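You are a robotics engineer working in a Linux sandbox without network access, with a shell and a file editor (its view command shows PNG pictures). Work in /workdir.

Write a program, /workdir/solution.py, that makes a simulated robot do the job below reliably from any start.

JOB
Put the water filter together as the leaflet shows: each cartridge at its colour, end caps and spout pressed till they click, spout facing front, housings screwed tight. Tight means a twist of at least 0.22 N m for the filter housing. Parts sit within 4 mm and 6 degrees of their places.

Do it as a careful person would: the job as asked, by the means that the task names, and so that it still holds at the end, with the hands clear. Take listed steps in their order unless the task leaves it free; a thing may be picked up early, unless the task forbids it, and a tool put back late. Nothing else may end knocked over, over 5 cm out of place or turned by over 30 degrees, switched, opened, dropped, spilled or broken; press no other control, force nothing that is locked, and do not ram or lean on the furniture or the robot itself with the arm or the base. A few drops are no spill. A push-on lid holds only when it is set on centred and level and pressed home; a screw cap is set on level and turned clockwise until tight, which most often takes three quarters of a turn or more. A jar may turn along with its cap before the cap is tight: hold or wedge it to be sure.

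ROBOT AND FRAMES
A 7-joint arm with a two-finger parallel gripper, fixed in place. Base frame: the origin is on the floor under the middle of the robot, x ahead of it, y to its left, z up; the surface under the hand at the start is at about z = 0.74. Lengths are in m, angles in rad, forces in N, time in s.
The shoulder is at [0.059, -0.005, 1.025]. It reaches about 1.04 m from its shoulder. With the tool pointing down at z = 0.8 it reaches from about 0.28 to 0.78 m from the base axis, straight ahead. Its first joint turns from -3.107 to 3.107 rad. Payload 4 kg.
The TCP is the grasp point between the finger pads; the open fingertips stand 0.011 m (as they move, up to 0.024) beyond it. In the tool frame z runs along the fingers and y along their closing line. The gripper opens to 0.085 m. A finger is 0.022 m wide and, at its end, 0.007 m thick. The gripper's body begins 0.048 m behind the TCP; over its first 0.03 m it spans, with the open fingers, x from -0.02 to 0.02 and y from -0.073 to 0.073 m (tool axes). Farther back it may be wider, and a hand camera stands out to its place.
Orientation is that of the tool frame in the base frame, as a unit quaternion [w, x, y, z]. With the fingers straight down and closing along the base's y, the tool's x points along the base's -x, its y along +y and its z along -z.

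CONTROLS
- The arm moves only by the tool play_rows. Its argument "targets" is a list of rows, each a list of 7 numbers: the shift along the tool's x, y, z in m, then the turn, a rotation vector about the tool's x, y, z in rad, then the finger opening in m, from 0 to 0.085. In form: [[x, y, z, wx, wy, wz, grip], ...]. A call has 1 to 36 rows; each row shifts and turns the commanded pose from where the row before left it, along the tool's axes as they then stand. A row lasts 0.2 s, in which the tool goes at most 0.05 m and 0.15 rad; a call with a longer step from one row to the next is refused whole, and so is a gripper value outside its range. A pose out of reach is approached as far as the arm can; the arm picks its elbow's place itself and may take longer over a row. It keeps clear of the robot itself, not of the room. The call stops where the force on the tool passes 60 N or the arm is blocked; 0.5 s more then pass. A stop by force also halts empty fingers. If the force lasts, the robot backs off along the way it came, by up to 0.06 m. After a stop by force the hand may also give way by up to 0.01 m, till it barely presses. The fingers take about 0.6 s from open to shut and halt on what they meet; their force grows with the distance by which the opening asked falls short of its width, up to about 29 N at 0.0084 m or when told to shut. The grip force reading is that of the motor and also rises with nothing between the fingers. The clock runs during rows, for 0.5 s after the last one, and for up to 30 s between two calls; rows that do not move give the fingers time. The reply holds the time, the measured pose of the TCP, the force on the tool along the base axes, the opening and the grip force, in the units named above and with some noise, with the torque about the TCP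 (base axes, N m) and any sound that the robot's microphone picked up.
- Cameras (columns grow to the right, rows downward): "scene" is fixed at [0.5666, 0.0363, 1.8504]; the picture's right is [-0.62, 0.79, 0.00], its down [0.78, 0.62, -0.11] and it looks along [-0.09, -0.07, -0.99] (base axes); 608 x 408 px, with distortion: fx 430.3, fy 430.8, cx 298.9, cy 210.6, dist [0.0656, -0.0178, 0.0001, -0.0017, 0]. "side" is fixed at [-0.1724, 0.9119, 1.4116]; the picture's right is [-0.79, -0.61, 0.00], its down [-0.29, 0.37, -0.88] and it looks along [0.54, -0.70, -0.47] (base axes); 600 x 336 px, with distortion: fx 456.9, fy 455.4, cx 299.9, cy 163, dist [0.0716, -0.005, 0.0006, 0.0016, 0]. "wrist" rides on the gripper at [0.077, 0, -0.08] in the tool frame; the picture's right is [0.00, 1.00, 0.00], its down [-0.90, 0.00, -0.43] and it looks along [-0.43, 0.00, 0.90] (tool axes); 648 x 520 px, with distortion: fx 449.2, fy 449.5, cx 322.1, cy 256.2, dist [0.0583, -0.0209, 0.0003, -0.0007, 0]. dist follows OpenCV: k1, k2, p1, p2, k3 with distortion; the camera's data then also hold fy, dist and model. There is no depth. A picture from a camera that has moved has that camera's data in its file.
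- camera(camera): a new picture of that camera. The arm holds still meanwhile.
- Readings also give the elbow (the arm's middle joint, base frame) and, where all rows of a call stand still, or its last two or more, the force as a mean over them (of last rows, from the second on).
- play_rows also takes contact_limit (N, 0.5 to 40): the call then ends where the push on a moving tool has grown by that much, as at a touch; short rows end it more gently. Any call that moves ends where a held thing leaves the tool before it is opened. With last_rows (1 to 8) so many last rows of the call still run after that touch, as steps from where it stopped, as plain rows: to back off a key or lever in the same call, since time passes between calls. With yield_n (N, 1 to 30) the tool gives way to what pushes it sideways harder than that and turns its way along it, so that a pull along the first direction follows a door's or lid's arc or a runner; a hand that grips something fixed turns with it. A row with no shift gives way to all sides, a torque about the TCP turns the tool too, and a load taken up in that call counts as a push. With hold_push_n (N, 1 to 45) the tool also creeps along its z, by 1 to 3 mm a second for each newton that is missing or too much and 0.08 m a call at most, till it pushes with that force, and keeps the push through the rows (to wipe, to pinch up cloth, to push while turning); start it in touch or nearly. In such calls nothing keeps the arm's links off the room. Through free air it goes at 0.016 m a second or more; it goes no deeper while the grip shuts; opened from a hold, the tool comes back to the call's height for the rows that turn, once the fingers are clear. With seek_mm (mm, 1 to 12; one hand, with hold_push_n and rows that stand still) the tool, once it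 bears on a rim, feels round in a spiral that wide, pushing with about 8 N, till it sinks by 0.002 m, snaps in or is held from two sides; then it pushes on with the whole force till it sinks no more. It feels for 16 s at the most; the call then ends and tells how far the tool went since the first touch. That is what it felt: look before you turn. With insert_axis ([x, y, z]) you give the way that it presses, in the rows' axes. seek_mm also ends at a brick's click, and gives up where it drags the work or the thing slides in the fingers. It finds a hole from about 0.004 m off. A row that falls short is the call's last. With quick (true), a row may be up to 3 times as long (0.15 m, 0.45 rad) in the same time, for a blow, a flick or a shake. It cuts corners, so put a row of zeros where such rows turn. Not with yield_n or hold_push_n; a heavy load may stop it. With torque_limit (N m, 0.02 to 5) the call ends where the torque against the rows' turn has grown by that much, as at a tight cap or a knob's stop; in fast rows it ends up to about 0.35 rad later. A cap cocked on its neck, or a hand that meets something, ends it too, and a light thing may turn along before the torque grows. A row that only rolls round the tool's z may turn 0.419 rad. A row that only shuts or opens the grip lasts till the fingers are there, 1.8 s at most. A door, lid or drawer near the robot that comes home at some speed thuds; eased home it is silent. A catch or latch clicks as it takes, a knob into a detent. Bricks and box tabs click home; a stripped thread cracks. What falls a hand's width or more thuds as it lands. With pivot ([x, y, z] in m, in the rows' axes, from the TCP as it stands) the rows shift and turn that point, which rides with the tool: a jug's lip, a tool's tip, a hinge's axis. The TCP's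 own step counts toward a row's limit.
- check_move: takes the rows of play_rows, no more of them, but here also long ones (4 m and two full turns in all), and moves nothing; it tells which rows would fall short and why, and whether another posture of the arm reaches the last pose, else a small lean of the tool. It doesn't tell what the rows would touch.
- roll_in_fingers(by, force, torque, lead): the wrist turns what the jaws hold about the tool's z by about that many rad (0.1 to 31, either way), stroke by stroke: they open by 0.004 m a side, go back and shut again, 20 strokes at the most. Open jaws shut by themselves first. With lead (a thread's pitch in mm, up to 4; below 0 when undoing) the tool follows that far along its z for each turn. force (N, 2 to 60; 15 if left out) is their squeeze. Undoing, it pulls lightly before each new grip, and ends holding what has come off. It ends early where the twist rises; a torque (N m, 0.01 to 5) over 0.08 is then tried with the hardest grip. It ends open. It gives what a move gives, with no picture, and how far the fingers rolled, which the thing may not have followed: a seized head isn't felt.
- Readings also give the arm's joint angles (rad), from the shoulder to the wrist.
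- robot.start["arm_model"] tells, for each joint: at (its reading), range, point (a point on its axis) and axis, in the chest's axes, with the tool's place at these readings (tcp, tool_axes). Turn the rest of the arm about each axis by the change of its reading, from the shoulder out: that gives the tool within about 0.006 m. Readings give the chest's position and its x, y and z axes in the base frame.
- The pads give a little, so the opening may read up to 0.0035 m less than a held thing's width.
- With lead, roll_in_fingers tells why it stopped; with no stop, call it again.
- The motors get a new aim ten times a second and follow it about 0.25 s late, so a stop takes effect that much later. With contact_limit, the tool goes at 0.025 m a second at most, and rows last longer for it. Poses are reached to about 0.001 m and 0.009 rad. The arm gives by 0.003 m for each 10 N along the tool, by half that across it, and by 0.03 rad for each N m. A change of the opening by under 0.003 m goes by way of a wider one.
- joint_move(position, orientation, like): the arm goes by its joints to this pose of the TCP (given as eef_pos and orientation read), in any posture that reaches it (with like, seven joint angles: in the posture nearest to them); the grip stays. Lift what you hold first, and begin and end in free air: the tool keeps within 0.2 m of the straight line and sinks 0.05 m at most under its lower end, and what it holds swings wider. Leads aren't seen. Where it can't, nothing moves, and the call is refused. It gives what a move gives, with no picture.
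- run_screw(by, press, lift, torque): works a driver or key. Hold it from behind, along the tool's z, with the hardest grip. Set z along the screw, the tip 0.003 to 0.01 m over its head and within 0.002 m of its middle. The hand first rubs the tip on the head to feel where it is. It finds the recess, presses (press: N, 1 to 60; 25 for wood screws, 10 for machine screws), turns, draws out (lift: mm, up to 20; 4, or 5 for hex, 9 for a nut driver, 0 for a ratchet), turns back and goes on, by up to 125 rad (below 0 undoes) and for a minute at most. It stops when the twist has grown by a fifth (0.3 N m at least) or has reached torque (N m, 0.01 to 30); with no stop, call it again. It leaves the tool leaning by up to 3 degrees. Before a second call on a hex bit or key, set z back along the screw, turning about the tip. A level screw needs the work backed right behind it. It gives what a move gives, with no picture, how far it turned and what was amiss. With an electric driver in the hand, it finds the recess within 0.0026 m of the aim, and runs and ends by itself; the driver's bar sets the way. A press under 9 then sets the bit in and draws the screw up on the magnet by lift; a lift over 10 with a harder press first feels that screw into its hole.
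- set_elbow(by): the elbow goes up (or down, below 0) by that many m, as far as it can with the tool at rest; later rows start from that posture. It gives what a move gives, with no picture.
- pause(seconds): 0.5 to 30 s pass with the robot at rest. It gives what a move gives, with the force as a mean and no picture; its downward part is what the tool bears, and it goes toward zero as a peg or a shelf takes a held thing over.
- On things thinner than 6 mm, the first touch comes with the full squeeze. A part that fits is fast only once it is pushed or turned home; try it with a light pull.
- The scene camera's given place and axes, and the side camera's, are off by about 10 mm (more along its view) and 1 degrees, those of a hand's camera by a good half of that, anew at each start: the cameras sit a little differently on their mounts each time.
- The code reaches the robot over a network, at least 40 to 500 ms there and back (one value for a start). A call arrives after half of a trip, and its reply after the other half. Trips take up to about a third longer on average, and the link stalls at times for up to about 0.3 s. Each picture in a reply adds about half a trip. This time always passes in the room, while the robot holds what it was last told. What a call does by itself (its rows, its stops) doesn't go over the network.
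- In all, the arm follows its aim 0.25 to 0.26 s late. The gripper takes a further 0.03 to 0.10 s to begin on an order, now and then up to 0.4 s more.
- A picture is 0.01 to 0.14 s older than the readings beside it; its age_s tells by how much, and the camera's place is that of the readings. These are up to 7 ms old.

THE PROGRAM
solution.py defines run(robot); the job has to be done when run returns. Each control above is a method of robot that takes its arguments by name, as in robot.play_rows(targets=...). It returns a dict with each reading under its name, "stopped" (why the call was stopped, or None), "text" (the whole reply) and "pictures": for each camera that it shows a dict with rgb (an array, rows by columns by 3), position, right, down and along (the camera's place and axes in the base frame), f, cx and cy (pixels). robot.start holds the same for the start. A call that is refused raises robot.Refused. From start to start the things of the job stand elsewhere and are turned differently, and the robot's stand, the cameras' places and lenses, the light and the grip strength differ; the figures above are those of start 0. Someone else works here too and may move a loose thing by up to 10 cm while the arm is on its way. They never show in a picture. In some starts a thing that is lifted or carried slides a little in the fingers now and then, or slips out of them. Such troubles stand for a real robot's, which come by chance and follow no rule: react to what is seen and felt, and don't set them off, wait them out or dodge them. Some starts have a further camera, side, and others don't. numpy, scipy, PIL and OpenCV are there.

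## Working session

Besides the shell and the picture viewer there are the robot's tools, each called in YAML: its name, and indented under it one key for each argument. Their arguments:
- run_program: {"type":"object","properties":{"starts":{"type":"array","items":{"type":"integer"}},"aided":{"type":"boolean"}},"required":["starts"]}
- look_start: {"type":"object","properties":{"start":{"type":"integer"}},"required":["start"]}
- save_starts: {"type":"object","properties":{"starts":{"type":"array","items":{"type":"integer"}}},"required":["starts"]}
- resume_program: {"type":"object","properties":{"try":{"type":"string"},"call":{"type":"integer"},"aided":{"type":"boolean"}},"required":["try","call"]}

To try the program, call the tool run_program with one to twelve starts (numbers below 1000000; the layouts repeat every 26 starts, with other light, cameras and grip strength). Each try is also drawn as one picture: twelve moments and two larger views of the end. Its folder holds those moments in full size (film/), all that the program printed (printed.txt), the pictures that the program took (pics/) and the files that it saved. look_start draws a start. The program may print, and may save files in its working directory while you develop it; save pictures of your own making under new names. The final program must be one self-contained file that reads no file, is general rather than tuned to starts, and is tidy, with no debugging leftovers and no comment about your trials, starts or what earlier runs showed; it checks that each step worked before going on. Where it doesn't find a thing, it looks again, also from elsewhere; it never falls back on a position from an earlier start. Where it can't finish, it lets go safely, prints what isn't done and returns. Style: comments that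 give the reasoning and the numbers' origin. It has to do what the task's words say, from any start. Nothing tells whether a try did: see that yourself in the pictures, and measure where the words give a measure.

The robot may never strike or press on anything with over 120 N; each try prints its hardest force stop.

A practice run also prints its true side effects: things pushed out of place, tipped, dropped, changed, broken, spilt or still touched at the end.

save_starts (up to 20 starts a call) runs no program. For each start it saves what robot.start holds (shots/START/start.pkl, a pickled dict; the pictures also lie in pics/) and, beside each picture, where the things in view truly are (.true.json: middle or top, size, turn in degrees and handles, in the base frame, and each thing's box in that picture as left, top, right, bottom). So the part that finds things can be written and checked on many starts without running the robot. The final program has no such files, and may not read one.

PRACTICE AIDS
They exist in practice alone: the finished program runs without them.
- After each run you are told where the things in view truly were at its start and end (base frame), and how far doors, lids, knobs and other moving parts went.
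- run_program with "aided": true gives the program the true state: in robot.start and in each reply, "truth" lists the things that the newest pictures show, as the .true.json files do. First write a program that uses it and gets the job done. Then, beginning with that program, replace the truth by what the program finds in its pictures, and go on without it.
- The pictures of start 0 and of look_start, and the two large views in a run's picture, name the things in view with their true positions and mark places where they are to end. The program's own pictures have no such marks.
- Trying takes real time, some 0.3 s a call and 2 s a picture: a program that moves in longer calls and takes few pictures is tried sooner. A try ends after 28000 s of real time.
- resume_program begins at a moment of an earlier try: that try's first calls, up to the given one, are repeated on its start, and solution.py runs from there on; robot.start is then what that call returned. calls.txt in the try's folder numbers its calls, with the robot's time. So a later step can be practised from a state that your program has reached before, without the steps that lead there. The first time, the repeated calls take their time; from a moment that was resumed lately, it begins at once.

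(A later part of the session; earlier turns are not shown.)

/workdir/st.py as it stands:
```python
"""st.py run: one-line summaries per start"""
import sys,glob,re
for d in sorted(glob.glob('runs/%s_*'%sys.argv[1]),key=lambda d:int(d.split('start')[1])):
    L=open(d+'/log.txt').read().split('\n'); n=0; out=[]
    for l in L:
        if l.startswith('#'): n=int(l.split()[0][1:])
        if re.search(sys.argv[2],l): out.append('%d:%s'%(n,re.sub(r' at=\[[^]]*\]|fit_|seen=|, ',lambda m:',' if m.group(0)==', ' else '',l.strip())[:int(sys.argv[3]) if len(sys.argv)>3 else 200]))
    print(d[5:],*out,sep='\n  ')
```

```bash
cd /workdir; cat src/g_job.py dev.py exp.py
```

```text
# ---------------------------------------------------------------- handling

ALL_ROUND = np.arange(0, 360, 15) * DEG
MOVED_BY_OTHERS = 0.1


def approach_opening(kind):
    return min(kind.grip_width + 0.02, OPEN)


def any_way_round(seat):
    """The poses that a round part may take in its seat, as (extra cost, pose)."""
    return [(0, seat @ pose(axes=rot_z(yaw))) for yaw in ALL_ROUND]


class Handler:
    """Gets about, finds the parts, picks them up and lets them go."""

    def __init__(self, robot):
        self.arm, self.bench = Arm(robot), Bench()
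        self.part = None                # what the fingers hold,
        self.held = None                # its pose in the tool frame,
        self.taken_from = None          # and where it stood
        self.fresh = True               # nothing has been handled since all things were last seen

    # Getting about

    def travel(self, goal, spare=0.0, descend=True):
        arm, bench = self.arm, self.bench
        points = hand_skin(arm.opening if self.part is None else self.part.kind.grip_width)
        if self.part:
            points = np.vstack([points, carry(self.held, skin(self.part.kind))])
        a, b = route(arm.ordered, goal, points, bench.solids(), bench.solids(spare=spare))
        for corner, path in ((a, straight), (b, swing), (goal, straight))[:3 if descend else 2]:
            if np.dot(separation(corner, arm.ordered), [1, 0.1]) > 0.001:
                arm.move(corner, path=path)
                if path is swing:
                    arm.raise_elbow()

    def look(self):
        view = self.arm.look()
        if self.part:
            self.part.pose = view.tool @ self.held
        return view

    def look_at(self, point, distance, yaw, tilt):
        """A picture from as near this viewpoint as the arm can get with room to spare."""
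        solids = self.bench.solids(spare=0.03)
        options = [(abs(y - yaw) + 2 * abs(t - tilt) + 6 * (d - distance), camera_pose(point, d, y, t))
                   for d in distance + np.arange(0, 0.2, 0.04) for y in yaw + np.arange(-60, 61, 15) * DEG
                   for t in tilt + np.arange(-20, 31, 10) * DEG]
        for _, tool in sorted(options, key=lambda option: option[0]):
            if strain(tool) < 0.8 and clearances([tool], hand_skin(OPEN), solids)[0] > 0.03:
                self.travel(tool, MOVED_BY_OTHERS)
                return self.look()
        raise Trouble("there is no place to look from")

    def overview(self, bearings, out=0.6):
        """Pictures straight down from 0.59 m over the table: each spans 0.85 by 0.68 m."""
        views = []
        for around in bearings:
            self.travel(within_reach(overview_pose(around * DEG, out)))
            views.append(self.look())
        return views

    # Finding everything

    def set_out(self):
        arm, bench = self.arm, self.bench
        arm.move(raised(arm.ordered, max(0.02, 1.12 - arm.tool[2, 3])))
        arm.take_posture(overview_pose(0, 0.6))
        views = self.overview([0])
        arm.wood = views[0].wood
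        views += self.overview([-35, 35])
        bench.base = bench.find_base(views)
        if bench.base is None:
            views += self.overview([20, -20], 0.45)
            bench.base = bench.find_base(views)
        if bench.base is None:
            raise Trouble("the base was not found")
        # Only these two stand high enough to be in the way of the calibration.
        bench.find_leaflet(views)
        bench.find_block(views)
        self.calibrate(views)
        self.take_stock(views)

    def calibrate(self, overviews):
        """The camera sits some 7 mm and 0.6 degrees off its nominal seat; views of the base from all round tell how."""
        arm, bench = self.arm, self.bench
        middle = carry(bench.base, [sum(PLATE_X) / 2, 0, 0])
        views = [self.look_at(middle, distance, yaw * DEG, tilt * DEG)
                 for distance, yaw, tilt in ((0.3, 75, 20), (0.3, 0, 45), (0.24, 0, 5), (0.3, -75, 20))]
        fit = bench.fit_base(views + overviews[:1], bench.base, 0.01, 0.015, mount=arm.mount)
        if fit.quality < 0.75:
            raise Trouble("the camera could not be calibrated on the base")
        arm.mount, bench.base = fit.mount, fit.pose
        for view in overviews:
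            view.set_mount(arm.mount)

    def take_stock(self, views):
        if not self.bench.take_stock(views):
            self.bench.take_stock(views + self.overview([55, 18, -18, -55], 0.5) + self.overview([-25, 25], 0.7))
        self.fresh = True

    def look_round(self):
        """Something is not as it was: go up and find everything anew."""
        arm, bench = self.arm, self.bench
        if self.part:
            self.put_back()
        arm.opening = OPEN
        views = self.overview([-35, 0, 35] if bearing(arm.tool[:3, 3]) < 0 else [35, 0, -35])
        if not bench.check_base(views):
            base = bench.find_base(views)
            if base is None:
                raise Trouble("the base was not found again")
            bench.move_base(base)
            middle = carry(base, [sum(PLATE_X) / 2, 0, 0])
            bench.check_base([self.look_at(middle, 0.4, yaw * DEG, 20 * DEG) for yaw in (-60, 60)])
        self.take_stock(views)

    def look_before_reaching(self, target):
        """Correct a part's place from a new picture, and make sure that those round it have not moved."""
        bench, view = self.bench, self.look()
        for part in bench.loose():
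            if part is target or not self.fresh and apart(part.pose, target.pose) < 2 * MOVED_BY_OTHERS:
                fit, place = bench.refit(part, view)
                if fit.quality < GOOD_FIT if part is target else fit.seen > 0.6 and fit.quality < 0.3:
                    raise Trouble(f"the {part.kind.name} is not where it was")
                if part is target:
                    if part.kind is SPOUT and not bench.in_port(part):
                        bench.block = fit.pose
                    part.pose = place

    # Picking up

    def best_release(self, part, seats, held, lift, slack=1.0):
        """The one of a part's possible poses in its seat that suits the arm best, as (cost, pose)."""
        bench, kind = self.bench, part.kind
        solids = bench.solids([part] + [p for p in bench.parts if p.state == "fitted" and apart(p.pose, seats[0][1]) < 0.02])
        return min(((extra + awkwardness(kind, frame, frame @ inverse(held), kind.grip_width + 0.01, lift, solids, slack), frame)
                    for extra, frame in seats), key=lambda option: option[0])

    def best_grip(self, part, seats, lift):
        """The tool's pose in the part's frame. The part stays upright, so one tilt serves both ends."""
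        kind, bench = part.kind, self.bench
        solids = bench.solids([part])
        floor = max(kind.tip_floor, bench.table + 0.001 - part.pose[2, 3])
        # A round part can be turned to suit any grip, so only its easiest one of each tilt is followed up.
        groups = [[0], [np.pi]] if kind is SPOUT else [ALL_ROUND]
        best, best_cost = None, np.inf
        for tilt in sorted(np.arange(-40 if kind is SPOUT else 0, 56, 5) * DEG, key=abs):
            if 2 * tilt ** 2 > best_cost:
                break
            for yaws in groups:
                grips = [grip_pose(kind, yaw, tilt, floor) for yaw in yaws]
                costs = [awkwardness(kind, part.pose, part.pose @ grip, approach_opening(kind), 0.02, solids) for grip in grips]
                if min(costs) < best_cost:
                    grip = grips[np.argmin(costs)]
                    cost = min(costs) + 2 * tilt ** 2 + self.best_release(part, seats, inverse(grip), lift, 0.0)[0]
                    if cost < best_cost:
                        best, best_cost = grip, cost
        if best is None:
            raise Trouble(f"the hand can't get at the {kind.name}")
        return best

    def pick(self, kind, seats, lift):
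        """Take up the nearest part of a kind, with a grip that will also do at its seat."""
        arm = self.arm
        if not self.bench.loose(kind):
            raise Trouble(f"no {kind.name} was found")
        part = min(self.bench.loose(kind), key=lambda p: np.linalg.norm(p.pose[:3, 3] - SHOULDER))
        grip = self.best_grip(part, seats, lift)

        def before():
            return backed_off(kind, part.pose, part.pose @ grip)

        arm.opening = approach_opening(kind)
        self.travel(before(), MOVED_BY_OTHERS, descend=False)
        self.look_before_reaching(part)
        for _ in range(3):
            if np.dot(separation(arm.ordered, before()), [1, 0.05]) < 0.003:
                break
            self.travel(before())
            self.look_before_reaching(part)
        self.fresh = False
        if arm.feel(part.pose @ grip, 4):
            raise Trouble(f"the fingers met something on the way to the {kind.name}")
        self.grasp(part)
        arm.move(raised(arm.ordered, 0.02), 0.01)

    def grasp(self, part):
        """Close on a part. The finger that touches first may rock a light one, which is then let down and taken again."""
        arm, kind, standing = self.arm, part.kind, part.pose
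        for _ in range(3):
            arm.set_fingers(kind.grip_width + 0.005)
            arm.set_fingers(0)
            if abs(arm.width - kind.grip_width) > 0.004:
                width = arm.width
                arm.set_fingers(approach_opening(kind))
                raise Trouble(f"the fingers closed to {width * 1000:.0f} mm on the {kind.name}")
            view = self.look()
            held = inverse(view.tool) @ standing
            held[1, 3] = 0      # the fingers have centred it
            fit = self.fit_held(view, kind, view.tool @ held)
            error = inverse(view.tool @ held) @ fit.pose
            if lean(error) < 2.5 * DEG or kind is not GASKET:
                break
        self.part, self.taken_from, part.state = part, standing, "held"
        self.held = held @ error if kind is GASKET and fit.quality > GOOD_FIT else held

    def fit_held(self, view, kind, start):
        """The pads leave a part free in their own plane; a thin ring can also tip. The spout's collar tells how it swings, but not how deep."""
        spread = [0, 0, 0, 0.02, 0.03, 0] if kind is SPOUT else [0.002, 0.0005, 0.003, 0.1 if kind is GASKET else 0, 0.03, 0]
        fit = fit_outlines([view], part_pieces(kind), start, spread, 0.003, view.tool[:3, :3], pivot=grip_spot(kind))
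        # Farther than this it has caught some other outline.
        shift, turn = separation(start, fit.pose)
        return fit if shift < 0.015 and turn < 20 * DEG else Fit(start, 0.0, fit.seen)

    def gripping(self):
        return self.part is not None and abs(self.arm.width - self.part.kind.grip_width) < 0.005

    def check_hold(self, view, least=0.001):
        """See whether the part has slid in the fingers, by more than the least that counts."""
        kind = self.part.kind
        if not self.gripping():
            raise Trouble(f"the {kind.name} has left the fingers")
        start = view.tool @ self.held
        fit = self.fit_held(view, kind, start)
        if fit.quality < 0.65 and kind is not SPOUT:
            # It may have slid farther than one fit reaches.
            others = [self.fit_held(view, kind, pose(view.tool[:3, :3] @ shift) @ start)
                      for shift in ([0, 0, 0.006], [0, 0, 0.012], [0.005, 0, 0], [-0.005, 0, 0])]
            fit = max([fit] + [other for other in others if other.quality > fit.quality + 0.1], key=lambda f: f.quality)
        if fit.quality > GOOD_FIT and np.dot(separation(start, fit.pose), [1, 0.01]) > least:
            self.held = inverse(view.tool) @ fit.pose
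            self.part.pose = view.tool @ self.held

    # Setting down

    def line_up(self, seats, lift):
        """Hold the part this high over its seat, check both, and give the pose that it is to take there."""
        bench, first = self.bench, self.bench.base
        for _ in range(4):
            held, base = self.held, bench.base
            cost, frame = self.best_release(self.part, [(extra, base @ inverse(first) @ seat) for extra, seat in seats], held, lift)
            if cost == np.inf:
                break
            self.travel(raised(frame, lift) @ inverse(held), MOVED_BY_OTHERS)
            view = self.look()
            self.check_hold(view)
            if not bench.check_base([view]):
                raise Trouble("the base is not where it was")
            if np.dot(separation(held, self.held), [1, 0.05]) < 0.005:
                return bench.base @ inverse(base) @ frame
        raise Trouble(f"the hand can't set the {self.part.kind.name} down as it holds it")

    def lower(self, frame, entry, limit, done):
        """Lower the part to this pose, into an opening that begins entry above it; gives the pose aimed at last.

        done tells from the part's height over that pose whether it went in. A part that has landed on
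        the rim is lifted and tried again a little to one side. The play is about 1.2 mm, so steps of
        1.5 mm miss nothing. Errors are largest along the camera's side of the hand, which comes first.
        """
        arm, held = self.arm, self.held
        along = unit(np.cross(UP, (frame @ inverse(self.held))[:3, 1]))
        for a, b in ((0, 0), (0, 0), (1, 0), (-1, 0), (0, 1), (0, -1), (2, 0), (-2, 0), (3, 0), (-3, 0)):
            aim = pose(0.0015 * (a * along + b * np.cross(UP, along))) @ frame
            arm.move(raised(aim, entry + 0.004) @ inverse(self.held), 0.005)
            arm.feel(raised(aim, -0.004) @ inverse(self.held), limit)
            if not self.gripping():
                raise Trouble(f"the {self.part.kind.name} has left the fingers")
            if done((arm.tool @ self.held)[2, 3] - frame[2, 3]):
                return aim
            arm.move(raised(aim, entry + 0.006) @ inverse(self.held), 0.01)
            self.check_hold(self.look(), 0.0005)
            if np.dot(separation(held, self.held), [1, 0.05]) > 0.01:
                break
        raise Trouble(f"the {self.part.kind.name} did not go in")

    def let_go(self, frame, state):
        arm, part = self.arm, self.part
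        part.pose, part.state, self.part = frame, state, None
        arm.set_fingers(part.kind.grip_width + 0.01)
        arm.move(backed_off(part.kind, frame, arm.ordered), 0.015)
        return part

    def put_back(self):
        """Return the held part to where it was taken from."""
        part = self.part
        _, frame = self.best_release(part, [(0, self.taken_from)] if part.kind is SPOUT else any_way_round(self.taken_from), self.held, 0.03)
        self.travel(raised(frame, 0.03) @ inverse(self.held), MOVED_BY_OTHERS)
        self.arm.feel(raised(frame, -0.01) @ inverse(self.held), 3)
        self.let_go(frame, "loose")

    def stand_clear(self):
        """Go straight up, which frees open fingers and a held part alike."""
        arm = self.arm
        arm.aim = arm.reading
        if self.part and not self.gripping():
            self.bench.parts.remove(self.part)
            self.part = None
        if self.part is None:
            arm.set_fingers(arm.width + 0.005)
        lowest = tip_level(arm.tool, arm.width) if self.part is None else (arm.tool @ self.held)[2, 3]
        arm.move(raised(arm.ordered, max(0.01, self.bench.table + 0.16 - lowest)), 0.02)
        arm.wind_wrist(np.clip(arm.joints[6], -1.5, 1.5))


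# ======== dev
import pickle, re, time, sys, os
_LOG=open('log.txt','w'); _FITS=[]; _VIEWS=[]
def log(*a): _LOG.write(' '.join(map(str,a))+'\n'); _LOG.flush()
def mm(v): return np.round(np.asarray(v)*1000,1).tolist()
class Rec:
    def __init__(s,r,n0=0): s.r=r; s.start=r.start; s.Refused=r.Refused; s.n=n0; s.t=r.start.get('time_s',0)
    def __getattr__(s,name):
        def f(**k):
            o=getattr(s.r,name)(**k); s.n+=1
            fr=sys._getframe(1); ch=[]
            while fr and len(ch)<7:
                if fr.f_code.co_name not in('call','follow','_f','_l','run','f','<module>','<listcomp>'): ch.append(fr.f_code.co_name)
                if fr.f_code.co_name=='run': break
                fr=fr.f_back
            ch='<'.join(ch[:3])
            if name=='camera': log('#%d camera %s'%(s.n,ch)); return o
            s.t=o['time_s']
            ex=[l for l in o['text'].split('\n') if not l.startswith(('chest','elbow','joints allow','time_s','eef_pos','orientation','force:','moment:','width','gripper_force','joint angles'))]
            kk={a:(len(b) if a=='targets' else b) for a,b in k.items() if a not in('like','orientation','position')}
            log('#%d %.1f %s %s %s p=%s F=%s M=%s w=%.1f/%.0f j=%s %s'%(s.n,s.t,name if name!='play_rows' else '',ch,list(kk.items()) if len(kk)>1 or name!='play_rows' else kk['targets'],mm(o['eef_pos']),o['force'],o['moment'],o['width']*1000,o['gripper_force'],np.round(o['joint angles'],1).tolist(),' | '.join(ex)))
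            return o
        return f
_REC=[None]
_follow=Arm.follow
def _f(self,poses,**o):
    r=_follow(self,poses,**o); d=inverse(self.aim)@self.reading
    log('   off',mm((self.reading-self.aim)[:3,3]),mm(rotvec(d[:3,:3]))); return r
Arm.follow=_f
_look=Arm.look
def _l(self):
    v=_look(self); v.n=_REC[0].n; _VIEWS.append((v.n,v.opening,v.wood,self.mount)); log('   bias',mm(self.bias[:3,3]),mm(rotvec(self.bias[:3,:3]))); return v
Arm.look=_l
_fit=fit_outlines
def fit_outlines(views,pieces,start,spread,reach=0.005,axes=np.eye(3),blockers=(),mount=None,pivot=(0,0,0)):
    f=_fit(views,pieces,start,spread,reach,axes,blockers,mount,pivot)
    fr=sys._getframe(1); who=[]
    while fr and len(who)<2:
        if not fr.f_code.co_name.startswith('<'): who.append(fr.f_code.co_name)
        fr=fr.f_back
    if 'find_standing' not in who:
        log('   fit %d %s %s q=%.2f seen=%.2f at=%s d=%s r=%s'%(len(_FITS),'<'.join(who),next((k.colour for k in _KINDS.values() if pieces is part_pieces(k)),pieces[0][0]),f.quality,f.seen,mm(f.pose[:3,3]),mm(axes.T@(f.pose-start)[:3,3]),np.round(axes.T@rotvec(f.pose[:3,:3]@start[:3,:3].T)/DEG,2).tolist()), mm(f.mount) if mount is not None else '')
        _FITS.append(dict(views=[v.n for v in views],pieces=[tuple(p) for p in pieces],start=start,spread=spread,reach=reach,axes=axes,blockers=blockers,pivot=pivot,fit=f.pose))
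    return f
_KINDS={k.name:k for k in (GASKET,CAP,HOUSING,SPOUT,*CARTRIDGES.values())}
class _P(pickle.Pickler):
    def persistent_id(s,o):
        if isinstance(o,Kind): return o.name
        if isinstance(o,Rec): return 'robot'
        if isinstance(o,type) and o.__name__ in('Job','Handler','Arm','Bench','Part','Solid','View','Fit'): return 'cls:'+o.__name__
class _U(pickle.Unpickler):
    def persistent_load(s,i): return _REC[0] if i=='robot' else globals()[i[4:]] if i.startswith('cls:') else _KINDS[i]
def save(job,tag):
    r=job.arm.reply; job.arm.reply=None
    with open('ck_%d.pkl'%_REC[0].n,'wb') as f: _P(f).dump(job)
    job.arm.reply=r; log('=== checkpoint',tag,'call',_REC[0].n); dump()
def dump(): pickle.dump((_VIEWS,_FITS),open('fits.pkl','wb'))
def restore(robot,path):
    rec=_REC[0]=Rec(robot,int(re.search(r'ck_(\d+)',path).group(1)))
    job=_U(open(path,'rb')).load(); job.arm.reply=robot.start
    if 'eef_pos' not in robot.start: job.arm.reply=rec.play_rows(targets=[[0,0,0,0,0,0,float(job.arm.opening)]])
    return job
_run=run; _attempt=Job.attempt; _print=print
def print(*a):
    log('>>>',*a)
    if not a[0].startswith('done'): _print('#%d'%_REC[0].n,*a)
def _att(self,name,step,*a):
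    r=_attempt(self,name,step,*a); save(self,name); return r
Job.attempt=_att
_lr=Handler.look_round
def _look_round(self):
    if 'truth' in self.arm.reply:
        o=_REC[0].camera(camera='scene'); log('TRUTH',[(t['name'],t['centre'],t['tilt'],t['yaw']) for t in o['truth']])
    save(self,'look round'); _lr(self); log('STOCK',[(p.kind.name,p.state,mm(p.pose[:3,3])) for p in self.bench.parts])
Handler.look_round=_look_round
TRIES=3
def run(robot):
    _REC[0]=Rec(robot)
    try: _run(_REC[0])
    except Exception:
        import traceback; t=traceback.format_exc(); log(t); _print('CRASH',[l[:110] for l in t.split('\n') if 'File' in l or 'Error' in l][-4:])
    finally: dump()
```

```bash
cd /workdir; cat lg.sh; cat ov2.py | head -40; ./lg.sh 018_start15 160 240 210 | grep -v '   off\|   bias' | cut -c1-230 | head -120
```

```text
#!/bin/bash
# lg.sh run from to [width]
awk -v a=$2 -v b=$3 '/^#/{n=substr($1,2)+0} n>=a&&n<=b' runs/$1*/log.txt | grep -v "^   bias\| camera " | sed "s/ j=\[[^]]*\]//; s/ mean force:/ mF/; s/('targets', //; s/, /,/g; s/the force on the tool changed by.*as the tool got/TOUCH/" | cut -c1-${4:-700} | awk '/^   off/{printf " OFF %s",$2;next}{printf "\n%s",$0}'; echo
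"""ov2.py run:fit[:view] ... overlays across runs, cropped round the fit"""
from ov import *
ims=[];RR={}
for a in sys.argv[1:]:
    r,i,*k=a.split(':'); R=RR.setdefault(r,Run(r+'/'))
    if i[0]=='p': ims.append(cv2.resize(R.view(int(i[1:])).rgb[...,::-1].astype(np.uint8),None,fx=2,fy=2)); continue
    f=R.fits[int(i)]; v=R.view(f['views'][int(k[0]) if k else 0]); ims.append(draw(v,f['pieces'],f['fit']))
n=len(ims); c=1 if n==1 else 2 if n<=4 else 3 if n<=9 else 4
cv2.imwrite('v/a.png',mont(ims,c,{1:.8,2:.55,3:.4,4:.3}[c],[a[4:] for a in sys.argv[1:]]))

   fit 58 fit_standing<refit yellow q=0.85 seen=0.55 at=[603.8,445.0,739.6] d=[-0.4,-1.6,0.0] r=[0.0,0.0,0.0] 
   fit 59 fit_standing<refit yellow q=0.00 seen=0.00 at=[575.0,388.2,739.6] d=[0.0,0.0,0.0] r=[0.0,0.0,0.0] 
   fit 60 fit_standing<refit yellow q=0.00 seen=0.00 at=[581.0,532.1,739.6] d=[0.0,0.0,0.0] r=[0.0,0.0,0.0] 
   fit 61 fit_standing<refit black q=1.00 seen=1.00 at=[717.9,513.2,739.6] d=[-0.4,-0.9,0.0] r=[0.0,0.0,0.0] 
   fit 62 fit_standing<refit green q=0.00 seen=0.00 at=[679.8,323.2,739.6] d=[0.0,0.0,0.0] r=[0.0,0.0,0.0] 
#161 257.6  move<travel<pick 2 p=[693.0,488.4,867.0] F=[-0.1,-0.1,0.2] M=[-0.01,0.0,-0.04] w=56.7/0  OFF [0.7,0.1,-1.4]
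#162 258.4  hold_still<look<look 1 p=[693.0,488.4,867.7] F=[0.0,-0.3,-0.4] M=[0.03,-0.01,0.02] w=56.7/0 mF [-0.06,-0.08,0.09] OFF [0.5,0.1,-0.4]
   fit 63 fit_standing<refit yellow q=0.92 seen=0.37 at=[603.7,444.8,739.6] d=[-0.5,-1.8,0.0] r=[0.0,0.0,0.0] 
   fit 64 fit_standing<refit yellow q=0.00 seen=0.00 at=[575.0,388.2,739.6] d=[0.0,0.0,0.0] r=[0.0,0.0,0.0] 
   fit 65 fit_standing<refit yellow q=0.00 seen=0.00 at=[581.0,532.1,739.6] d=[0.0,0.0,0.0] r=[0.0,0.0,0.0] 
   fit 66 fit_standing<refit black q=1.00 seen=1.00 at=[717.9,513.2,739.6] d=[0.1,0.0,0.0] r=[0.0,0.0,0.0] 
   fit 67 fit_standing<refit green q=0.00 seen=0.00 at=[679.8,323.2,739.6] d=[0.0,0.0,0.0] r=[0.0,0.0,0.0] 
#164 263.5  feel<pick<bring [22),('contact_limit',4)] p=[716.2,511.1,810.2] F=[-0.2,-1.1,-0.8] M=[0.02,0.02,0.0] w=56.7/0  OFF [0.8,0.1,-1.5]
#165 264.5  hold_still<set_fingers<grasp 1 p=[716.3,511.0,810.2] F=[0.4,0.1,-0.1] M=[-0.02,0.0,0.04] w=41.9/0 mF [0.12,0.34,-0.05] OFF [0.9,-0.0,-1.5]
#166 265.4  hold_still<set_fingers<grasp 1 p=[716.3,511.0,810.3] F=[-0.7,-0.5,-0.1] M=[-0.01,0.01,0.02] w=35.7/28 mF [-0.11,0.04,-0.03] OFF [0.9,-0.0,-1.4]
#167 266.2  hold_still<look<look 1 p=[716.3,511.0,810.3] F=[-0.8,1.4,0.5] M=[0.02,-0.05,0.04] w=35.7/29 mF [-0.05,0.23,0.01] OFF [0.9,-0.0,-1.4]
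   fit 68 fit_held<grasp black q=1.00 seen=0.78 at=[718.4,512.9,739.7] d=[0.2,0.2,0.0] r=[0.0,0.23,0.0] 
#169 267.9  move<pick<bring 5 p=[716.8,511.2,831.4] F=[0.1,-0.4,-1.0] M=[0.0,0.02,0.03] w=35.7/29  OFF [1.4,0.2,-0.3]
#170 269.8  move<travel<line_up 5 p=[715.7,511.4,921.3] F=[0.9,0.3,-1.0] M=[0.01,-0.01,0.01] w=35.7/28  OFF [0.1,0.4,-0.3]
#171 274.4  move<travel<line_up 20 p=[546.7,125.9,920.3] F=[-0.1,-0.1,-0.5] M=[0.01,0.01,0.04] w=35.7/29  OFF [0.6,0.6,-1.3]
#172 275.6 set_elbow raise_elbow<travel<line_up [('by',0.2)] p=[546.9,125.8,919.4] F=[-0.3,0.8,-0.3] M=[-0.01,0.0,0.01] w=35.7/29 out of reach,approached as far as the arm can: row 1
#173 276.9  move<travel<line_up 4 p=[546.6,124.1,869.6] F=[2.4,-1.6,-0.2] M=[-0.21,-0.11,-0.02] w=35.7/29  OFF [0.5,-1.2,1.3]
#174 277.7  hold_still<look<look 1 p=[546.7,124.2,869.3] F=[0.1,-2.6,-0.8] M=[-0.23,-0.07,-0.02] w=35.7/29 mF [0.77,-2.13,0.27] OFF [0.5,-0.9,0.7]
   fit 69 fit_held<check_hold black q=0.25 seen=0.76 at=[549.0,123.0,804.1] d=[2.6,0.9,-4.8] r=[-0.0,-1.17,-0.0] 
   fit 70 fit_held<check_hold black q=0.99 seen=0.83 at=[548.6,123.8,774.5] d=[-12.8,0.2,14.5] r=[-0.0,-1.34,-0.0] 
   fit 71 fit_held<check_hold black q=0.99 seen=0.83 at=[548.6,123.8,774.5] d=[-12.8,0.2,8.5] r=[-0.0,-1.34,-0.0] 
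   fit 72 fit_held<check_hold black q=0.99 seen=0.83 at=[548.6,123.8,774.5] d=[-17.8,0.2,20.5] r=[-0.0,-1.34,-0.0] 
   fit 73 fit_held<check_hold black q=0.43 seen=0.55 at=[477.6,147.1,867.5] d=[-25.9,0.4,-97.4] r=[-0.0,-65.19,-0.0] 
   fit 74 fit_base<check_base grey q=1.00 seen=0.80 at=[548.4,124.5,767.6] d=[-0.3,0.0,0.0] r=[0.0,0.0,-0.02] 
#176 279.6  move<lower<fit_cartridge 4 p=[547.2,124.2,862.9] F=[-2.0,-2.8,4.8] M=[-0.22,0.11,0.0] w=35.7/29  OFF [1.0,-0.5,2.6]
#177 280.6  feel<lower<fit_cartridge [9),('contact_limit',4)] p=[547.0,124.0,863.0] F=[-0.4,-1.2,0.1] M=[-0.05,-0.03,-0.02] w=35.7/28 stopped in row 2: TOUCH OFF [0.6,-0.6,2.2]
#178 281.6  move<lower<fit_cartridge 2 p=[546.2,123.9,863.9] F=[0.5,-1.6,-0.3] M=[-0.14,-0.07,-0.03] w=35.7/30  OFF [0.0,-0.8,1.6]
#179 282.3  hold_still<look<look 1 p=[546.2,124.0,863.9] F=[0.7,-1.6,-0.1] M=[-0.14,-0.04,-0.04] w=35.7/29 mF [0.67,-1.81,-0.12] OFF [0.0,-0.5,1.3]
   fit 75 fit_held<check_hold black q=0.26 seen=0.76 at=[548.8,122.9,798.6] d=[2.5,0.8,-4.7] r=[0.0,-1.13,0.0] 
   fit 76 fit_held<check_hold black q=1.00 seen=0.83 at=[548.5,123.6,769.1] d=[-12.7,0.2,14.5] r=[0.0,-1.29,0.0] 
   fit 77 fit_held<check_hold black q=1.00 seen=0.83 at=[548.5,123.6,769.1] d=[-12.7,0.2,8.5] r=[0.0,-1.29,0.0] 
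   fit 78 fit_held<check_hold black q=1.00 seen=0.83 at=[548.5,123.6,769.1] d=[-17.7,0.2,20.5] r=[0.0,-1.29,0.0] 
   fit 79 fit_held<check_hold black q=0.42 seen=0.55 at=[476.6,146.8,863.5] d=[-25.9,0.4,-99.0] r=[0.0,-66.24,0.0] 
#181 283.6  move<lower<fit_cartridge 2 p=[546.2,124.3,862.7] F=[0.3,-2.1,0.5] M=[-0.22,-0.12,0.03] w=35.7/29  OFF [0.3,-0.5,2.4]
#182 284.6  feel<lower<fit_cartridge [9),('contact_limit',4)] p=[546.3,124.2,862.7] F=[0.6,-0.6,0.5] M=[-0.11,-0.04,0.02] w=35.7/28 stopped in row 2: TOUCH OFF [0.4,-0.5,1.9]
#183 285.5  move<lower<fit_cartridge 2 p=[546.5,124.4,863.1] F=[0.8,-3.4,-1.4] M=[-0.24,-0.07,0.0] w=35.7/29  OFF [0.6,-0.4,0.8]
#184 286.3  hold_still<look<look 1 p=[546.4,124.1,863.3] F=[1.5,-2.4,-1.1] M=[-0.25,-0.05,0.01] w=35.7/29 mF [0.57,-2.82,-1.47] OFF [0.4,-0.6,0.9]
   fit 80 fit_held<check_hold black q=0.26 seen=0.76 at=[548.7,122.8,798.4] d=[2.6,1.1,-5.0] r=[-0.0,-1.22,-0.0] 
   fit 81 fit_held<check_hold black q=0.98 seen=0.83 at=[548.5,123.7,768.7] d=[-12.6,0.2,14.6] r=[-0.0,-1.22,-0.0] 
   fit 82 fit_held<check_hold black q=0.98 seen=0.83 at=[548.5,123.7,768.7] d=[-12.6,0.2,8.6] r=[-0.0,-1.22,-0.0] 
   fit 83 fit_held<check_hold black q=0.98 seen=0.83 at=[548.5,123.7,768.7] d=[-17.6,0.2,20.6] r=[-0.0,-1.22,-0.0] 
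   fit 84 fit_held<check_hold black q=0.47 seen=0.55 at=[477.5,146.8,860.0] d=[-26.6,0.5,-95.8] r=[-0.0,-64.55,-0.0] 
#186 287.6  move<lower<fit_cartridge 2 p=[547.2,124.0,862.9] F=[-2.6,-3.2,3.8] M=[-0.22,0.12,0.0] w=35.7/28  OFF [-0.3,-0.2,2.7]
#187 288.6  feel<lower<fit_cartridge [9),('contact_limit',4)] p=[547.4,124.3,862.9] F=[-1.6,-1.9,0.2] M=[-0.15,0.12,0.03] w=35.7/29 stopped in row 2: TOUCH OFF [-0.0,0.1,2.2]
#188 289.6  move<lower<fit_cartridge 2 p=[547.6,124.5,864.5] F=[-1.8,-2.9,-2.8] M=[-0.19,0.13,0.0] w=35.7/29  OFF [0.1,0.3,2.3]
#189 290.3  hold_still<look<look 1 p=[547.6,124.5,864.6] F=[-1.1,-2.8,-1.5] M=[-0.18,0.12,-0.01] w=35.7/29 mF [-1.37,-2.08,-1.3] OFF [0.1,0.2,2.0]
   fit 85 fit_held<check_hold black q=0.22 seen=0.75 at=[553.9,121.6,803.1] d=[8.3,0.7,-5.6] r=[0.0,1.17,0.0] 
   fit 86 fit_held<check_hold black q=0.99 seen=0.83 at=[549.1,123.6,770.0] d=[-12.6,0.2,14.6] r=[-0.0,-1.2,0.0] 
   fit 87 fit_held<check_hold black q=0.99 seen=0.83 at=[549.1,123.6,770.0] d=[-12.6,0.2,8.6] r=[0.0,-1.2,-0.0] 
   fit 88 fit_held<check_hold black q=0.99 seen=0.84 at=[549.0,123.6,770.0] d=[-17.6,0.2,20.6] r=[0.0,-1.21,-0.0] 
   fit 89 fit_held<check_hold black q=0.19 seen=0.83 at=[555.4,121.6,789.5] d=[7.7,0.2,6.9] r=[0.0,4.83,-0.0] 
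#191 291.9  move<lower<fit_cartridge 3 p=[545.9,124.5,863.2] F=[-0.2,-3.1,-0.3] M=[-0.32,-0.12,-0.03] w=35.7/29  OFF [1.4,-1.0,3.1]
#192 293.0  feel<lower<fit_cartridge [9),('contact_limit',4)] p=[545.8,124.4,862.8] F=[0.2,-1.9,-0.4] M=[-0.22,-0.04,0.0] w=35.7/28 stopped in row 2: TOUCH OFF [1.0,-0.9,2.1]
#193 293.9  move<lower<fit_cartridge 2 p=[544.9,125.0,863.2] F=[0.9,-2.0,-1.3] M=[-0.24,-0.11,0.0] w=35.7/28  OFF [0.4,-0.5,1.1]
#194 294.7  hold_still<look<look 1 p=[544.8,125.0,863.6] F=[1.8,-2.6,0.0] M=[-0.2,-0.15,0.0] w=35.7/29 mF [1.51,-2.43,-1.45] OFF [0.2,-0.4,1.3]
   fit 90 fit_held<check_hold black q=0.26 seen=0.76 at=[548.5,123.1,797.2] d=[2.9,0.7,-3.3] r=[0.0,-0.23,0.0] 
   fit 91 fit_held<check_hold black q=0.98 seen=0.84 at=[548.5,123.6,768.8] d=[-11.6,0.2,15.1] r=[0.0,-0.3,0.0] 
   fit 92 fit_held<check_hold black q=0.38 seen=0.80 at=[560.7,119.2,786.8] d=[8.7,0.5,0.2] r=[0.0,5.5,0.0] 
   fit 93 fit_held<check_hold black q=0.98 seen=0.84 at=[548.5,123.6,768.8] d=[-16.6,0.2,21.1] r=[0.0,-0.3,0.0] 
   fit 94 fit_held<check_hold black q=0.23 seen=0.79 at=[549.6,123.2,794.3] d=[7.3,0.3,-0.3] r=[0.0,1.0,0.0] 
#196 296.0  move<lower<fit_cartridge 2 p=[545.7,125.2,862.7] F=[0.4,-4.7,-0.9] M=[-0.3,-0.03,-0.03] w=35.7/29  OFF [-0.9,-1.4,2.3]
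#197 297.0  feel<lower<fit_cartridge [9),('contact_limit',4)] p=[545.9,125.2,862.8] F=[0.7,-3.7,-0.4] M=[-0.31,0.02,0.02] w=35.7/29 stopped in row 2: TOUCH OFF [-0.5,-1.1,1.9]
#198 297.9  move<lower<fit_cartridge 2 p=[545.8,125.0,862.8] F=[-1.2,-4.3,-1.3] M=[-0.37,0.06,0.04] w=35.7/29  OFF [-0.8,-1.6,0.4]
#199 298.7  hold_still<look<look 1 p=[545.8,125.1,862.8] F=[-0.5,-4.5,-1.4] M=[-0.39,0.03,-0.01] w=35.7/29 mF [-0.7,-4.18,-0.99] OFF [-0.6,-1.2,0.3]
   fit 95 fit_held<check_hold black q=0.29 seen=0.77 at=[549.2,124.3,795.0] d=[2.1,0.3,-2.2] r=[0.0,-0.06,0.0] 
   fit 96 fit_held<check_hold black q=0.98 seen=0.84 at=[548.8,124.5,767.9] d=[-11.7,0.2,15.2] r=[0.0,-0.29,0.0] 
   fit 97 fit_held<check_hold black q=0.35 seen=0.79 at=[561.8,120.2,785.9] d=[9.1,0.3,0.2] r=[0.0,5.75,0.0] 
   fit 98 fit_held<check_hold black q=0.18 seen=0.77 at=[554.6,122.9,793.4] d=[1.2,-0.1,1.9] r=[0.0,2.06,0.0] 
   fit 99 fit_held<check_hold black q=0.23 seen=0.80 at=[550.9,123.9,792.0] d=[7.1,0.1,1.2] r=[0.0,1.68,0.0] 
#201 300.2  move<lower<fit_cartridge 3 p=[545.3,124.3,862.8] F=[0.2,-2.0,1.7] M=[-0.23,-0.04,0.01] w=35.7/28  OFF [0.1,0.9,2.4]
#202 301.3  feel<lower<fit_cartridge [9),('contact_limit',4)] p=[545.2,124.7,862.7] F=[-0.6,-0.3,0.5] M=[-0.13,0.03,0.01] w=35.7/29 stopped in row 2: TOUCH OFF [0.0,1.1,1.8]
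#203 302.2  move<lower<fit_cartridge 2 p=[545.3,124.6,863.7] F=[-0.8,0.0,-0.7] M=[-0.01,0.0,0.03] w=35.7/29  OFF [0.1,1.2,1.3]
#204 303.0  hold_still<look<look 1 p=[545.4,124.6,863.9] F=[-0.4,-1.1,-0.4] M=[-0.01,0.03,0.0] w=35.7/29 mF [-0.1,-0.65,-0.55] OFF [0.2,1.0,1.3]
   fit 100 fit_held<check_hold black q=0.29 seen=0.77 at=[549.1,124.0,796.2] d=[2.0,0.3,-1.8] r=[-0.0,0.07,-0.0] 
   fit 101 fit_held<check_hold black q=0.99 seen=0.84 at=[548.9,124.4,769.4] d=[-11.6,0.1,15.2] r=[-0.0,-0.21,-0.0] 
   fit 102 fit_held<check_hold black q=0.40 seen=0.80 at=[556.6,121.3,779.6] d=[0.7,0.7,4.5] r=[-0.0,3.66,-0.0] 
   fit 103 fit_held<check_hold black q=0.99 seen=0.84 at=[548.9,124.4,769.4] d=[-16.6,0.1,21.2] r=[-0.0,-0.21,-0.0] 
   fit 104 fit_held<check_hold black q=0.22 seen=0.81 at=[551.0,123.7,792.6] d=[6.9,0.0,2.2] r=[-0.0,2.1,-0.0] 
#206 304.6  move<lower<fit_cartridge 3 p=[546.8,124.6,862.9] F=[-4.1,-0.9,2.6] M=[-0.08,0.23,0.01] w=35.7/29  OFF [-1.8,0.7,2.9]
#207 305.6  feel<lower<fit_cartridge [10),('contact_limit',4)] p=[547.0,124.8,863.0] F=[-2.0,-1.4,0.3] M=[-0.14,0.12,0.0] w=35.7/29 stopped in row 2: TOUCH OFF [0.2,0.2,0.1]
#208 306.5  move<lower<fit_cartridge 2 p=[548.1,124.6,862.8] F=[-5.0,-1.8,3.2] M=[-0.12,0.27,0.0] w=35.7/29  OFF [-0.5,0.7,0.8]
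#209 307.3  hold_still<look<look 1 p=[548.2,124.6,862.8] F=[-3.5,-0.5,2.2] M=[-0.15,0.24,-0.01] w=35.7/29 mF [-3.56,-1.4,2.9] OFF [-0.3,0.5,0.7]
   fit 105 fit_held<check_hold black q=0.26 seen=0.76 at=[551.2,123.2,797.4] d=[2.7,0.5,-4.2] r=[-0.0,-0.83,-0.0] 
   fit 106 fit_held<check_hold black q=0.98 seen=0.83 at=[549.1,124.3,768.4] d=[-13.8,0.1,13.7] r=[-0.0,-2.34,-0.0] 
   fit 107 fit_held<check_hold black q=0.98 seen=0.83 at=[549.0,124.3,768.4] d=[-13.8,0.1,7.7] r=[-0.0,-2.34,-0.0] 
   fit 108 fit_held<check_hold black q=0.98 seen=0.83 at=[549.1,124.2,768.4] d=[-18.8,0.1,19.7] r=[-0.0,-2.29,-0.0] 
   fit 109 fit_held<check_hold black q=0.47 seen=0.55 at=[480.2,146.8,858.9] d=[-26.3,0.4,-94.9] r=[0.0,-63.78,-0.0] 
#211 308.9  move<lower<fit_cartridge 3 p=[546.6,125.2,862.5] F=[0.9,-2.6,5.4] M=[-0.29,-0.14,0.0] w=35.7/29  OFF [3.5,-1.0,2.4]
#212 309.9  feel<lower<fit_cartridge [10),('contact_limit',4)] p=[546.0,125.3,862.6] F=[1.4,-1.5,-0.1] M=[-0.18,-0.09,0.01] w=35.7/29 stopped in row 2: TOUCH OFF [-0.6,0.1,0.1]
#213 310.9  move<lower<fit_cartridge 2 p=[543.8,126.5,862.5] F=[3.4,-2.4,0.9] M=[-0.22,-0.15,0.0] w=35.7/28  OFF [0.7,0.3,0.4]
#214 311.6  hold_still<look<look 1 p=[543.6,126.5,862.6] F=[2.6,-3.6,1.7] M=[-0.28,-0.13,-0.05] w=35.7/28 mF [2.18,-3.5,0.45] OFF [0.4,0.3,0.4]
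   fit 110 fit_held<check_hold black q=0.30 seen=0.77 at=[548.9,124.8,796.4] d=[5.0,0.5,-2.0] r=[-0.0,1.49,-0.0] 
   fit 111 fit_held<check_hold black q=0.92 seen=0.85 at=[548.9,125.3,768.2] d=[-9.1,-0.0,16.5] r=[-0.0,1.98,-0.0] 
   fit 112 fit_held<check_hold black q=0.37 seen=0.80 at=[561.9,120.9,787.9] d=[12.6,0.2,0.1] r=[-0.0,7.78,0.0] 
   fit 113 fit_held<check_hold black q=0.92 seen=0.85 at=[548.9,125.3,768.2] d=[-14.1,-0.0,22.5] r=[-0.0,1.98,-0.0] 
   fit 114 fit_held<check_hold black q=0.28 seen=0.80 at=[548.9,125.0,791.1] d=[7.4,0.3,2.5] r=[-0.0,2.54,-0.0] 
#216 313.5  move<lower<fit_cartridge 4 p=[547.4,125.3,862.7] F=[-6.1,-1.6,7.0] M=[-0.1,0.26,0.04] w=35.7/28  OFF [-2.9,1.8,2.7]
#217 314.5  feel<lower<fit_cartridge [10),('contact_limit',4)] p=[547.9,125.1,862.9] F=[-2.9,-1.9,1.5] M=[-0.09,0.14,0.0] w=35.7/28 stopped in row 2: TOUCH OFF [0.5,-0.2,0.2]
#218 315.5  move<lower<fit_cartridge 2 p=[550.5,124.1,863.1] F=[-4.4,0.1,4.3] M=[-0.03,0.25,0.01] w=35.7/29  OFF [0.2,0.6,1.1]
#219 316.2  hold_still<look<look 1 p=[550.5,124.1,863.1] F=[-4.9,-0.5,4.5] M=[-0.04,0.26,0.01] w=35.7/29 mF [-4.26,-0.57,4.24] OFF [0.1,0.5,0.8]
   fit 115 fit_held<check_hold black q=0.26 seen=0.77 at=[554.1,122.8,797.2] d=[3.0,0.6,-3.6] r=[-0.0,-0.42,-0.0] 
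   fit 116 fit_held<check_hold black q=1.00 seen=0.83 at=[548.6,125.4,769.1] d=[-16.4,-0.0,11.6] r=[-0.0,-4.83,-0.0] 
   fit 117 fit_held<check_hold black q=1.00 seen=0.83 at=[548.6,125.4,769.1] d=[-16.4,-0.0,5.6] r=[-0.0,-4.83,-0.0] 
   fit 118 fit_held<check_hold black q=1.00 seen=0.83 at=[548.6,125.4,769.1] d=[-21.4,-0.0,17.6] r=[-0.0,-4.83,-0.0] 
   fit 119 fit_held<check_hold black q=0.44 seen=0.55 at=[482.9,146.9,861.4] d=[-24.7,0.3,-97.0] r=[-0.0,-64.21,-0.0] 
#221 318.0  move<lower<fit_cartridge 4 p=[546.2,125.9,862.3] F=[0.8,-2.1,4.4] M=[-0.2,-0.15,-0.02] w=35.7/29  OFF [4.5,-0.2,2.1]
#222 319.0  feel<lower<fit_cartridge [10),('contact_limit',4)] p=[545.9,126.0,862.3] F=[1.9,-1.9,-0.4] M=[-0.11,-0.17,0.02] w=35.7/28 stopped in row 2: TOUCH OFF [-0.3,0.1,0.0]
#223 320.0  move<lower<fit_cartridge 2 p=[541.5,126.6,862.8] F=[3.3,-0.3,1.0] M=[-0.09,-0.22,0.03] w=35.7/29  OFF [-0.2,0.5,0.6]
#224 320.8  hold_still<look<look 1 p=[541.5,126.6,862.9] F=[3.8,-1.6,0.4] M=[-0.08,-0.23,0.01] w=35.7/29 mF [3.12,-1.05,0.36] OFF [-0.2,0.4,0.6]
   fit 120 fit_held<check_hold black q=0.33 seen=0.78 at=[548.5,124.9,794.5] d=[5.2,0.1,0.5] r=[-0.0,2.95,-0.0] 
   fit 121 fit_held<check_hold black q=0.96 seen=0.85 at=[548.9,125.0,768.5] d=[-7.4,-0.0,17.2] r=[-0.0,3.41,-0.0] 
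   fit 122 fit_held<check_hold black q=0.39 seen=0.80 at=[533.9,129.9,780.0] d=[-15.4,0.0,-6.6] r=[-0.0,-10.41,-0.0] 
   fit 123 fit_held<check_hold black q=0.96 seen=0.85 at=[548.9,125.0,768.5] d=[-12.4,-0.0,23.2] r=[-0.0,3.41,-0.0] 
   fit 124 fit_held<check_hold black q=0.32 seen=0.81 at=[548.6,125.0,788.3] d=[7.2,0.1,5.9] r=[-0.0,4.25,-0.0] 
```

```bash
cd /workdir; python3 st.py 018 '>>> (?!done)' 150 | cut -c1-260; ./lg.sh 018_start10 360 392 190 | cut -c1-215
```

```text
018_start1
  131:>>> cartridge at the black label: a move was stopped: stopped in row 14: the held thing left the tool; the commanded pose is now the measured one
  164:>>> cartridge at the black label: no black cartridge was found
  195:>>> cartridge at the black label: no black cartridge was found
  201:>>> NOT done: cartridge at the black label,cartridge at the green label,end cap at the white label,end cap at the black label,end cap at the green lab
018_start2
  91:>>> gasket at the green label: a move was stopped: stopped in row 5: the held thing left the tool; the commanded pose is now the measured one
  407:>>> the filter is assembled
018_start3
  372:>>> the filter is assembled
018_start5
  188:>>> end cap at the white label: a move was stopped: stopped in row 7: the held thing left the tool; the commanded pose is now the measured one
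  389:>>> spout: a pose was out of the arm's reach
  390:>>> spout: a pose was out of the arm's reach
  427:>>> spout: a pose was out of the arm's reach
  438:>>> NOT done: spout
018_start7
  62:>>> gasket at the black label: the base is not where it was
  428:>>> the filter is assembled
018_start9
  398:>>> the filter is assembled
018_start10
  300:>>> housing at the black label: play_rows was refused: 0.0854 is not a number from 0 to 0.085
  430:>>> spout: the spout did not go in
  480:>>> spout: the fingers closed to 0 mm on the spout
  526:>>> spout: the fingers closed to 0 mm on the spout
  532:>>> NOT done: spout
018_start12
  372:>>> the filter is assembled
018_start15
  91:>>> gasket at the green label: the hand can't set the gasket down as it holds it
  225:>>> cartridge at the black label: the black cartridge did not go in
  285:>>> cartridge at the green label: no green cartridge was found
  318:>>> cartridge at the green label: no green cartridge was found
  356:>>> cartridge at the green label: no green cartridge was found
  362:>>> NOT done: cartridge at the green label,end cap at the white label,end cap at the black label,end cap at the green label,housing at the white label
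018_start18
  43:>>> gasket at the white label: the base is not where it was
  81:>>> gasket at the white label: the base is not where it was
  454:>>> the filter is assembled

#360 848.2  move<travel<pick 21 p=[529.2,-320.9,966.2] F=[0.5,0.0,0.2] M=[0.04,-0.02,0.01] w=28.4/0  OFF [3.0,-0.4,-0.8]
#361 849.0  hold_still<look<look 1 p=[529.1,-320.7,966.2] F=[0.6,0.6,0.7] M=[0.0,0.02,0.02] w=28.4/0 mF [0.19,-0.02,0.04] OFF [2.3,-0.1,-0.6]
   fit 129 fit_block<refit any q=0.95 seen=1.00 at=[561.0,-316.8,739.7] d=[-0.2,0.7,0.0] r=[0.0,0.0,0.14] 
#363 850.2  move<travel<pick 2 p=[527.8,-319.9,959.8] F=[-0.4,-0.3,-1.0] M=[0.0,0.02,0.01] w=28.4/0  OFF [1.7,0.1,-0.7]
#364 851.1  move<travel<pick 2 p=[527.1,-319.4,944.7] F=[-0.5,-0.5,0.3] M=[0.02,-0.01,-0.01] w=28.4/0  OFF [1.0,0.6,-0.8]
#365 851.9  hold_still<look<look 1 p=[527.0,-319.6,945.5] F=[-0.4,-0.7,-0.3] M=[-0.02,0.03,0.0] w=28.4/0 mF [0.4,-0.04,0.32] OFF [0.7,0.3,0.2]
   fit 130 fit_block<refit any q=0.94 seen=1.00 at=[561.0,-317.0,739.7] d=[-0.0,-0.2,0.0] r=[0.0,0.0,0.01] 
#367 854.4  feel<pick<bring [9),('contact_limit',4)] p=[528.6,-319.5,919.9] F=[-0.1,0.4,1.2] M=[0.01,0.04,0.03] w=28.4/0  OFF [2.0,0.2,0.7]
#368 855.4  hold_still<set_fingers<grasp 1 p=[528.5,-319.5,919.8] F=[0.2,-0.7,0.3] M=[-0.01,0.02,0.0] w=13.5/0 mF [0.14,0.15,0.09] OFF [1.9,0.2,0.6]
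#369 856.4  hold_still<set_fingers<grasp 1 p=[528.5,-319.5,919.8] F=[-0.7,0.1,0.4] M=[-0.01,0.02,0.0] w=9.0/23 mF [0.2,-0.02,-0.04] OFF [1.9,0.2,0.6]
#370 857.1  hold_still<look<look 1 p=[528.5,-319.5,919.8] F=[1.1,0.8,0.0] M=[0.02,-0.01,0.01] w=9.0/24 mF [0.03,0.18,-0.33] OFF [1.9,0.2,0.6]
   fit 131 fit_held<grasp grey q=0.48 seen=1.00 at=[560.5,-317.4,763.1] d=[-0.5,0.1,0.1] r=[-0.05,-0.19,-0.0] 
#372 858.8  move<pick<bring 5 p=[527.9,-319.3,939.7] F=[-0.3,0.3,-0.7] M=[0.01,0.04,-0.01] w=9.0/23  OFF [1.3,0.4,0.5]
#373 860.3  move<travel<line_up 3 p=[527.6,-320.0,986.0] F=[-0.6,-1.0,-0.7] M=[0.04,0.0,0.03] w=9.0/23  OFF [0.7,-0.4,1.7]
#374 865.0  move<travel<line_up 21 p=[319.1,96.6,983.7] F=[-0.3,-0.8,-0.6] M=[0.0,-0.03,0.01] w=9.0/23  OFF [0.8,0.2,-0.6]
#375 865.9 set_elbow raise_elbow<travel<line_up [('by',0.2)] p=[319.3,96.5,983.6] F=[0.6,-0.1,-0.4] M=[0.04,0.01,0.02] w=9.0/23 out of reach,approached as far as the arm can: row 1
#376 866.9  move<travel<line_up 2 p=[316.1,95.9,968.7] F=[0.2,0.6,-0.6] M=[0.01,-0.01,-0.01] w=9.0/23  OFF [-2.2,-0.5,-0.4]
#377 867.7  hold_still<look<look 1 p=[316.3,96.1,969.0] F=[0.0,0.0,0.8] M=[0.02,0.0,0.01] w=9.0/23 mF [0.11,-0.17,-0.82] OFF [-1.5,-0.2,-0.0]
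   fit 132 fit_held<check_hold grey q=0.27 seen=1.00 at=[334.2,71.2,812.2] d=[1.3,-0.5,-0.3] r=[0.19,0.49,0.0] 
   fit 133 fit_base<check_base grey q=1.00 seen=0.36 at=[459.8,163.1,767.7] d=[0.5,0.0,0.0] r=[0.0,0.0,-0.12] 
#379 869.0  move<lower<press_home 3 p=[317.7,95.7,962.8] F=[0.9,0.5,-0.6] M=[0.03,0.0,-0.03] w=9.0/23  OFF [-0.1,-0.5,-0.1]
#380 870.2  feel<lower<press_home [9),('contact_limit',4)] p=[317.5,95.9,960.3] F=[0.8,0.0,-0.1] M=[-0.02,-0.01,0.01] w=9.0/22 stopped in row 3: TOUCH OFF [-0.3,-0.2,-0.1]
#381 871.2  move<lower<press_home 2 p=[316.6,96.5,965.2] F=[-0.4,0.1,-1.6] M=[-0.03,0.01,0.01] w=9.0/22  OFF [-1.2,0.3,0.3]
#382 871.9  hold_still<look<look 1 p=[316.5,96.3,965.0] F=[0.4,0.1,-0.1] M=[-0.02,-0.01,-0.01] w=9.0/23 mF [0.06,-0.13,-0.36] OFF [-1.0,0.0,0.0]
   fit 134 fit_held<check_hold grey q=0.32 seen=1.00 at=[334.3,72.5,807.8] d=[0.1,-0.6,-0.0] r=[0.23,0.05,0.0] 
#384 873.0  move<lower<press_home 2 p=[316.6,96.4,963.7] F=[0.7,-0.9,-1.5] M=[-0.03,-0.01,0.02] w=9.0/23  OFF [-0.7,0.4,0.6]
#385 874.3  feel<lower<press_home [9),('contact_limit',4)] p=[315.8,95.6,960.4] F=[-0.2,-0.6,0.1] M=[-0.03,0.07,0.01] w=9.0/23 stopped in row 3: TOUCH OFF [-1.3,-0.5,0.1]
#386 875.2  move<lower<press_home 2 p=[316.4,94.8,964.4] F=[0.3,0.1,-0.5] M=[0.03,-0.05,-0.04] w=9.0/22  OFF [-0.9,-1.2,-0.7]
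#387 876.0  hold_still<look<look 1 p=[316.3,94.8,964.2] F=[0.1,0.6,-1.1] M=[0.01,0.02,0.01] w=9.0/23 mF [-0.15,0.26,-0.38] OFF [-0.8,-1.0,-0.8]
   fit 135 fit_held<check_hold grey q=0.38 seen=1.00 at=[333.8,73.6,806.5] d=[-1.8,-1.1,0.4] r=[0.4,-0.71,-0.0] 
#389 877.1  move<lower<press_home 2 p=[317.5,93.9,964.2] F=[-0.4,0.9,-0.9] M=[0.02,0.0,-0.03] w=9.0/23  OFF [-0.8,-1.0,1.1]
#390 878.3  feel<lower<press_home [9),('contact_limit',4)] p=[318.1,95.0,960.0] F=[0.4,0.6,-0.7] M=[-0.01,-0.01,0.0] w=9.0/23 stopped in row 3: TOUCH OFF [-0.1,0.3,0.0]
#391 879.3  move<lower<press_home 2 p=[317.7,94.9,964.7] F=[-0.2,-0.1,-0.4] M=[-0.01,0.0,-0.02] w=9.0/23  OFF [-0.6,0.0,-0.4]
#392 880.0  hold_still<look<look 1 p=[317.7,94.9,964.7] F=[-0.5,0.4,-0.4] M=[-0.02,-0.01,0.01] w=9.0/23 mF [-0.05,-0.03,-0.38] OFF [-0.5,0.0,-0.3]
```

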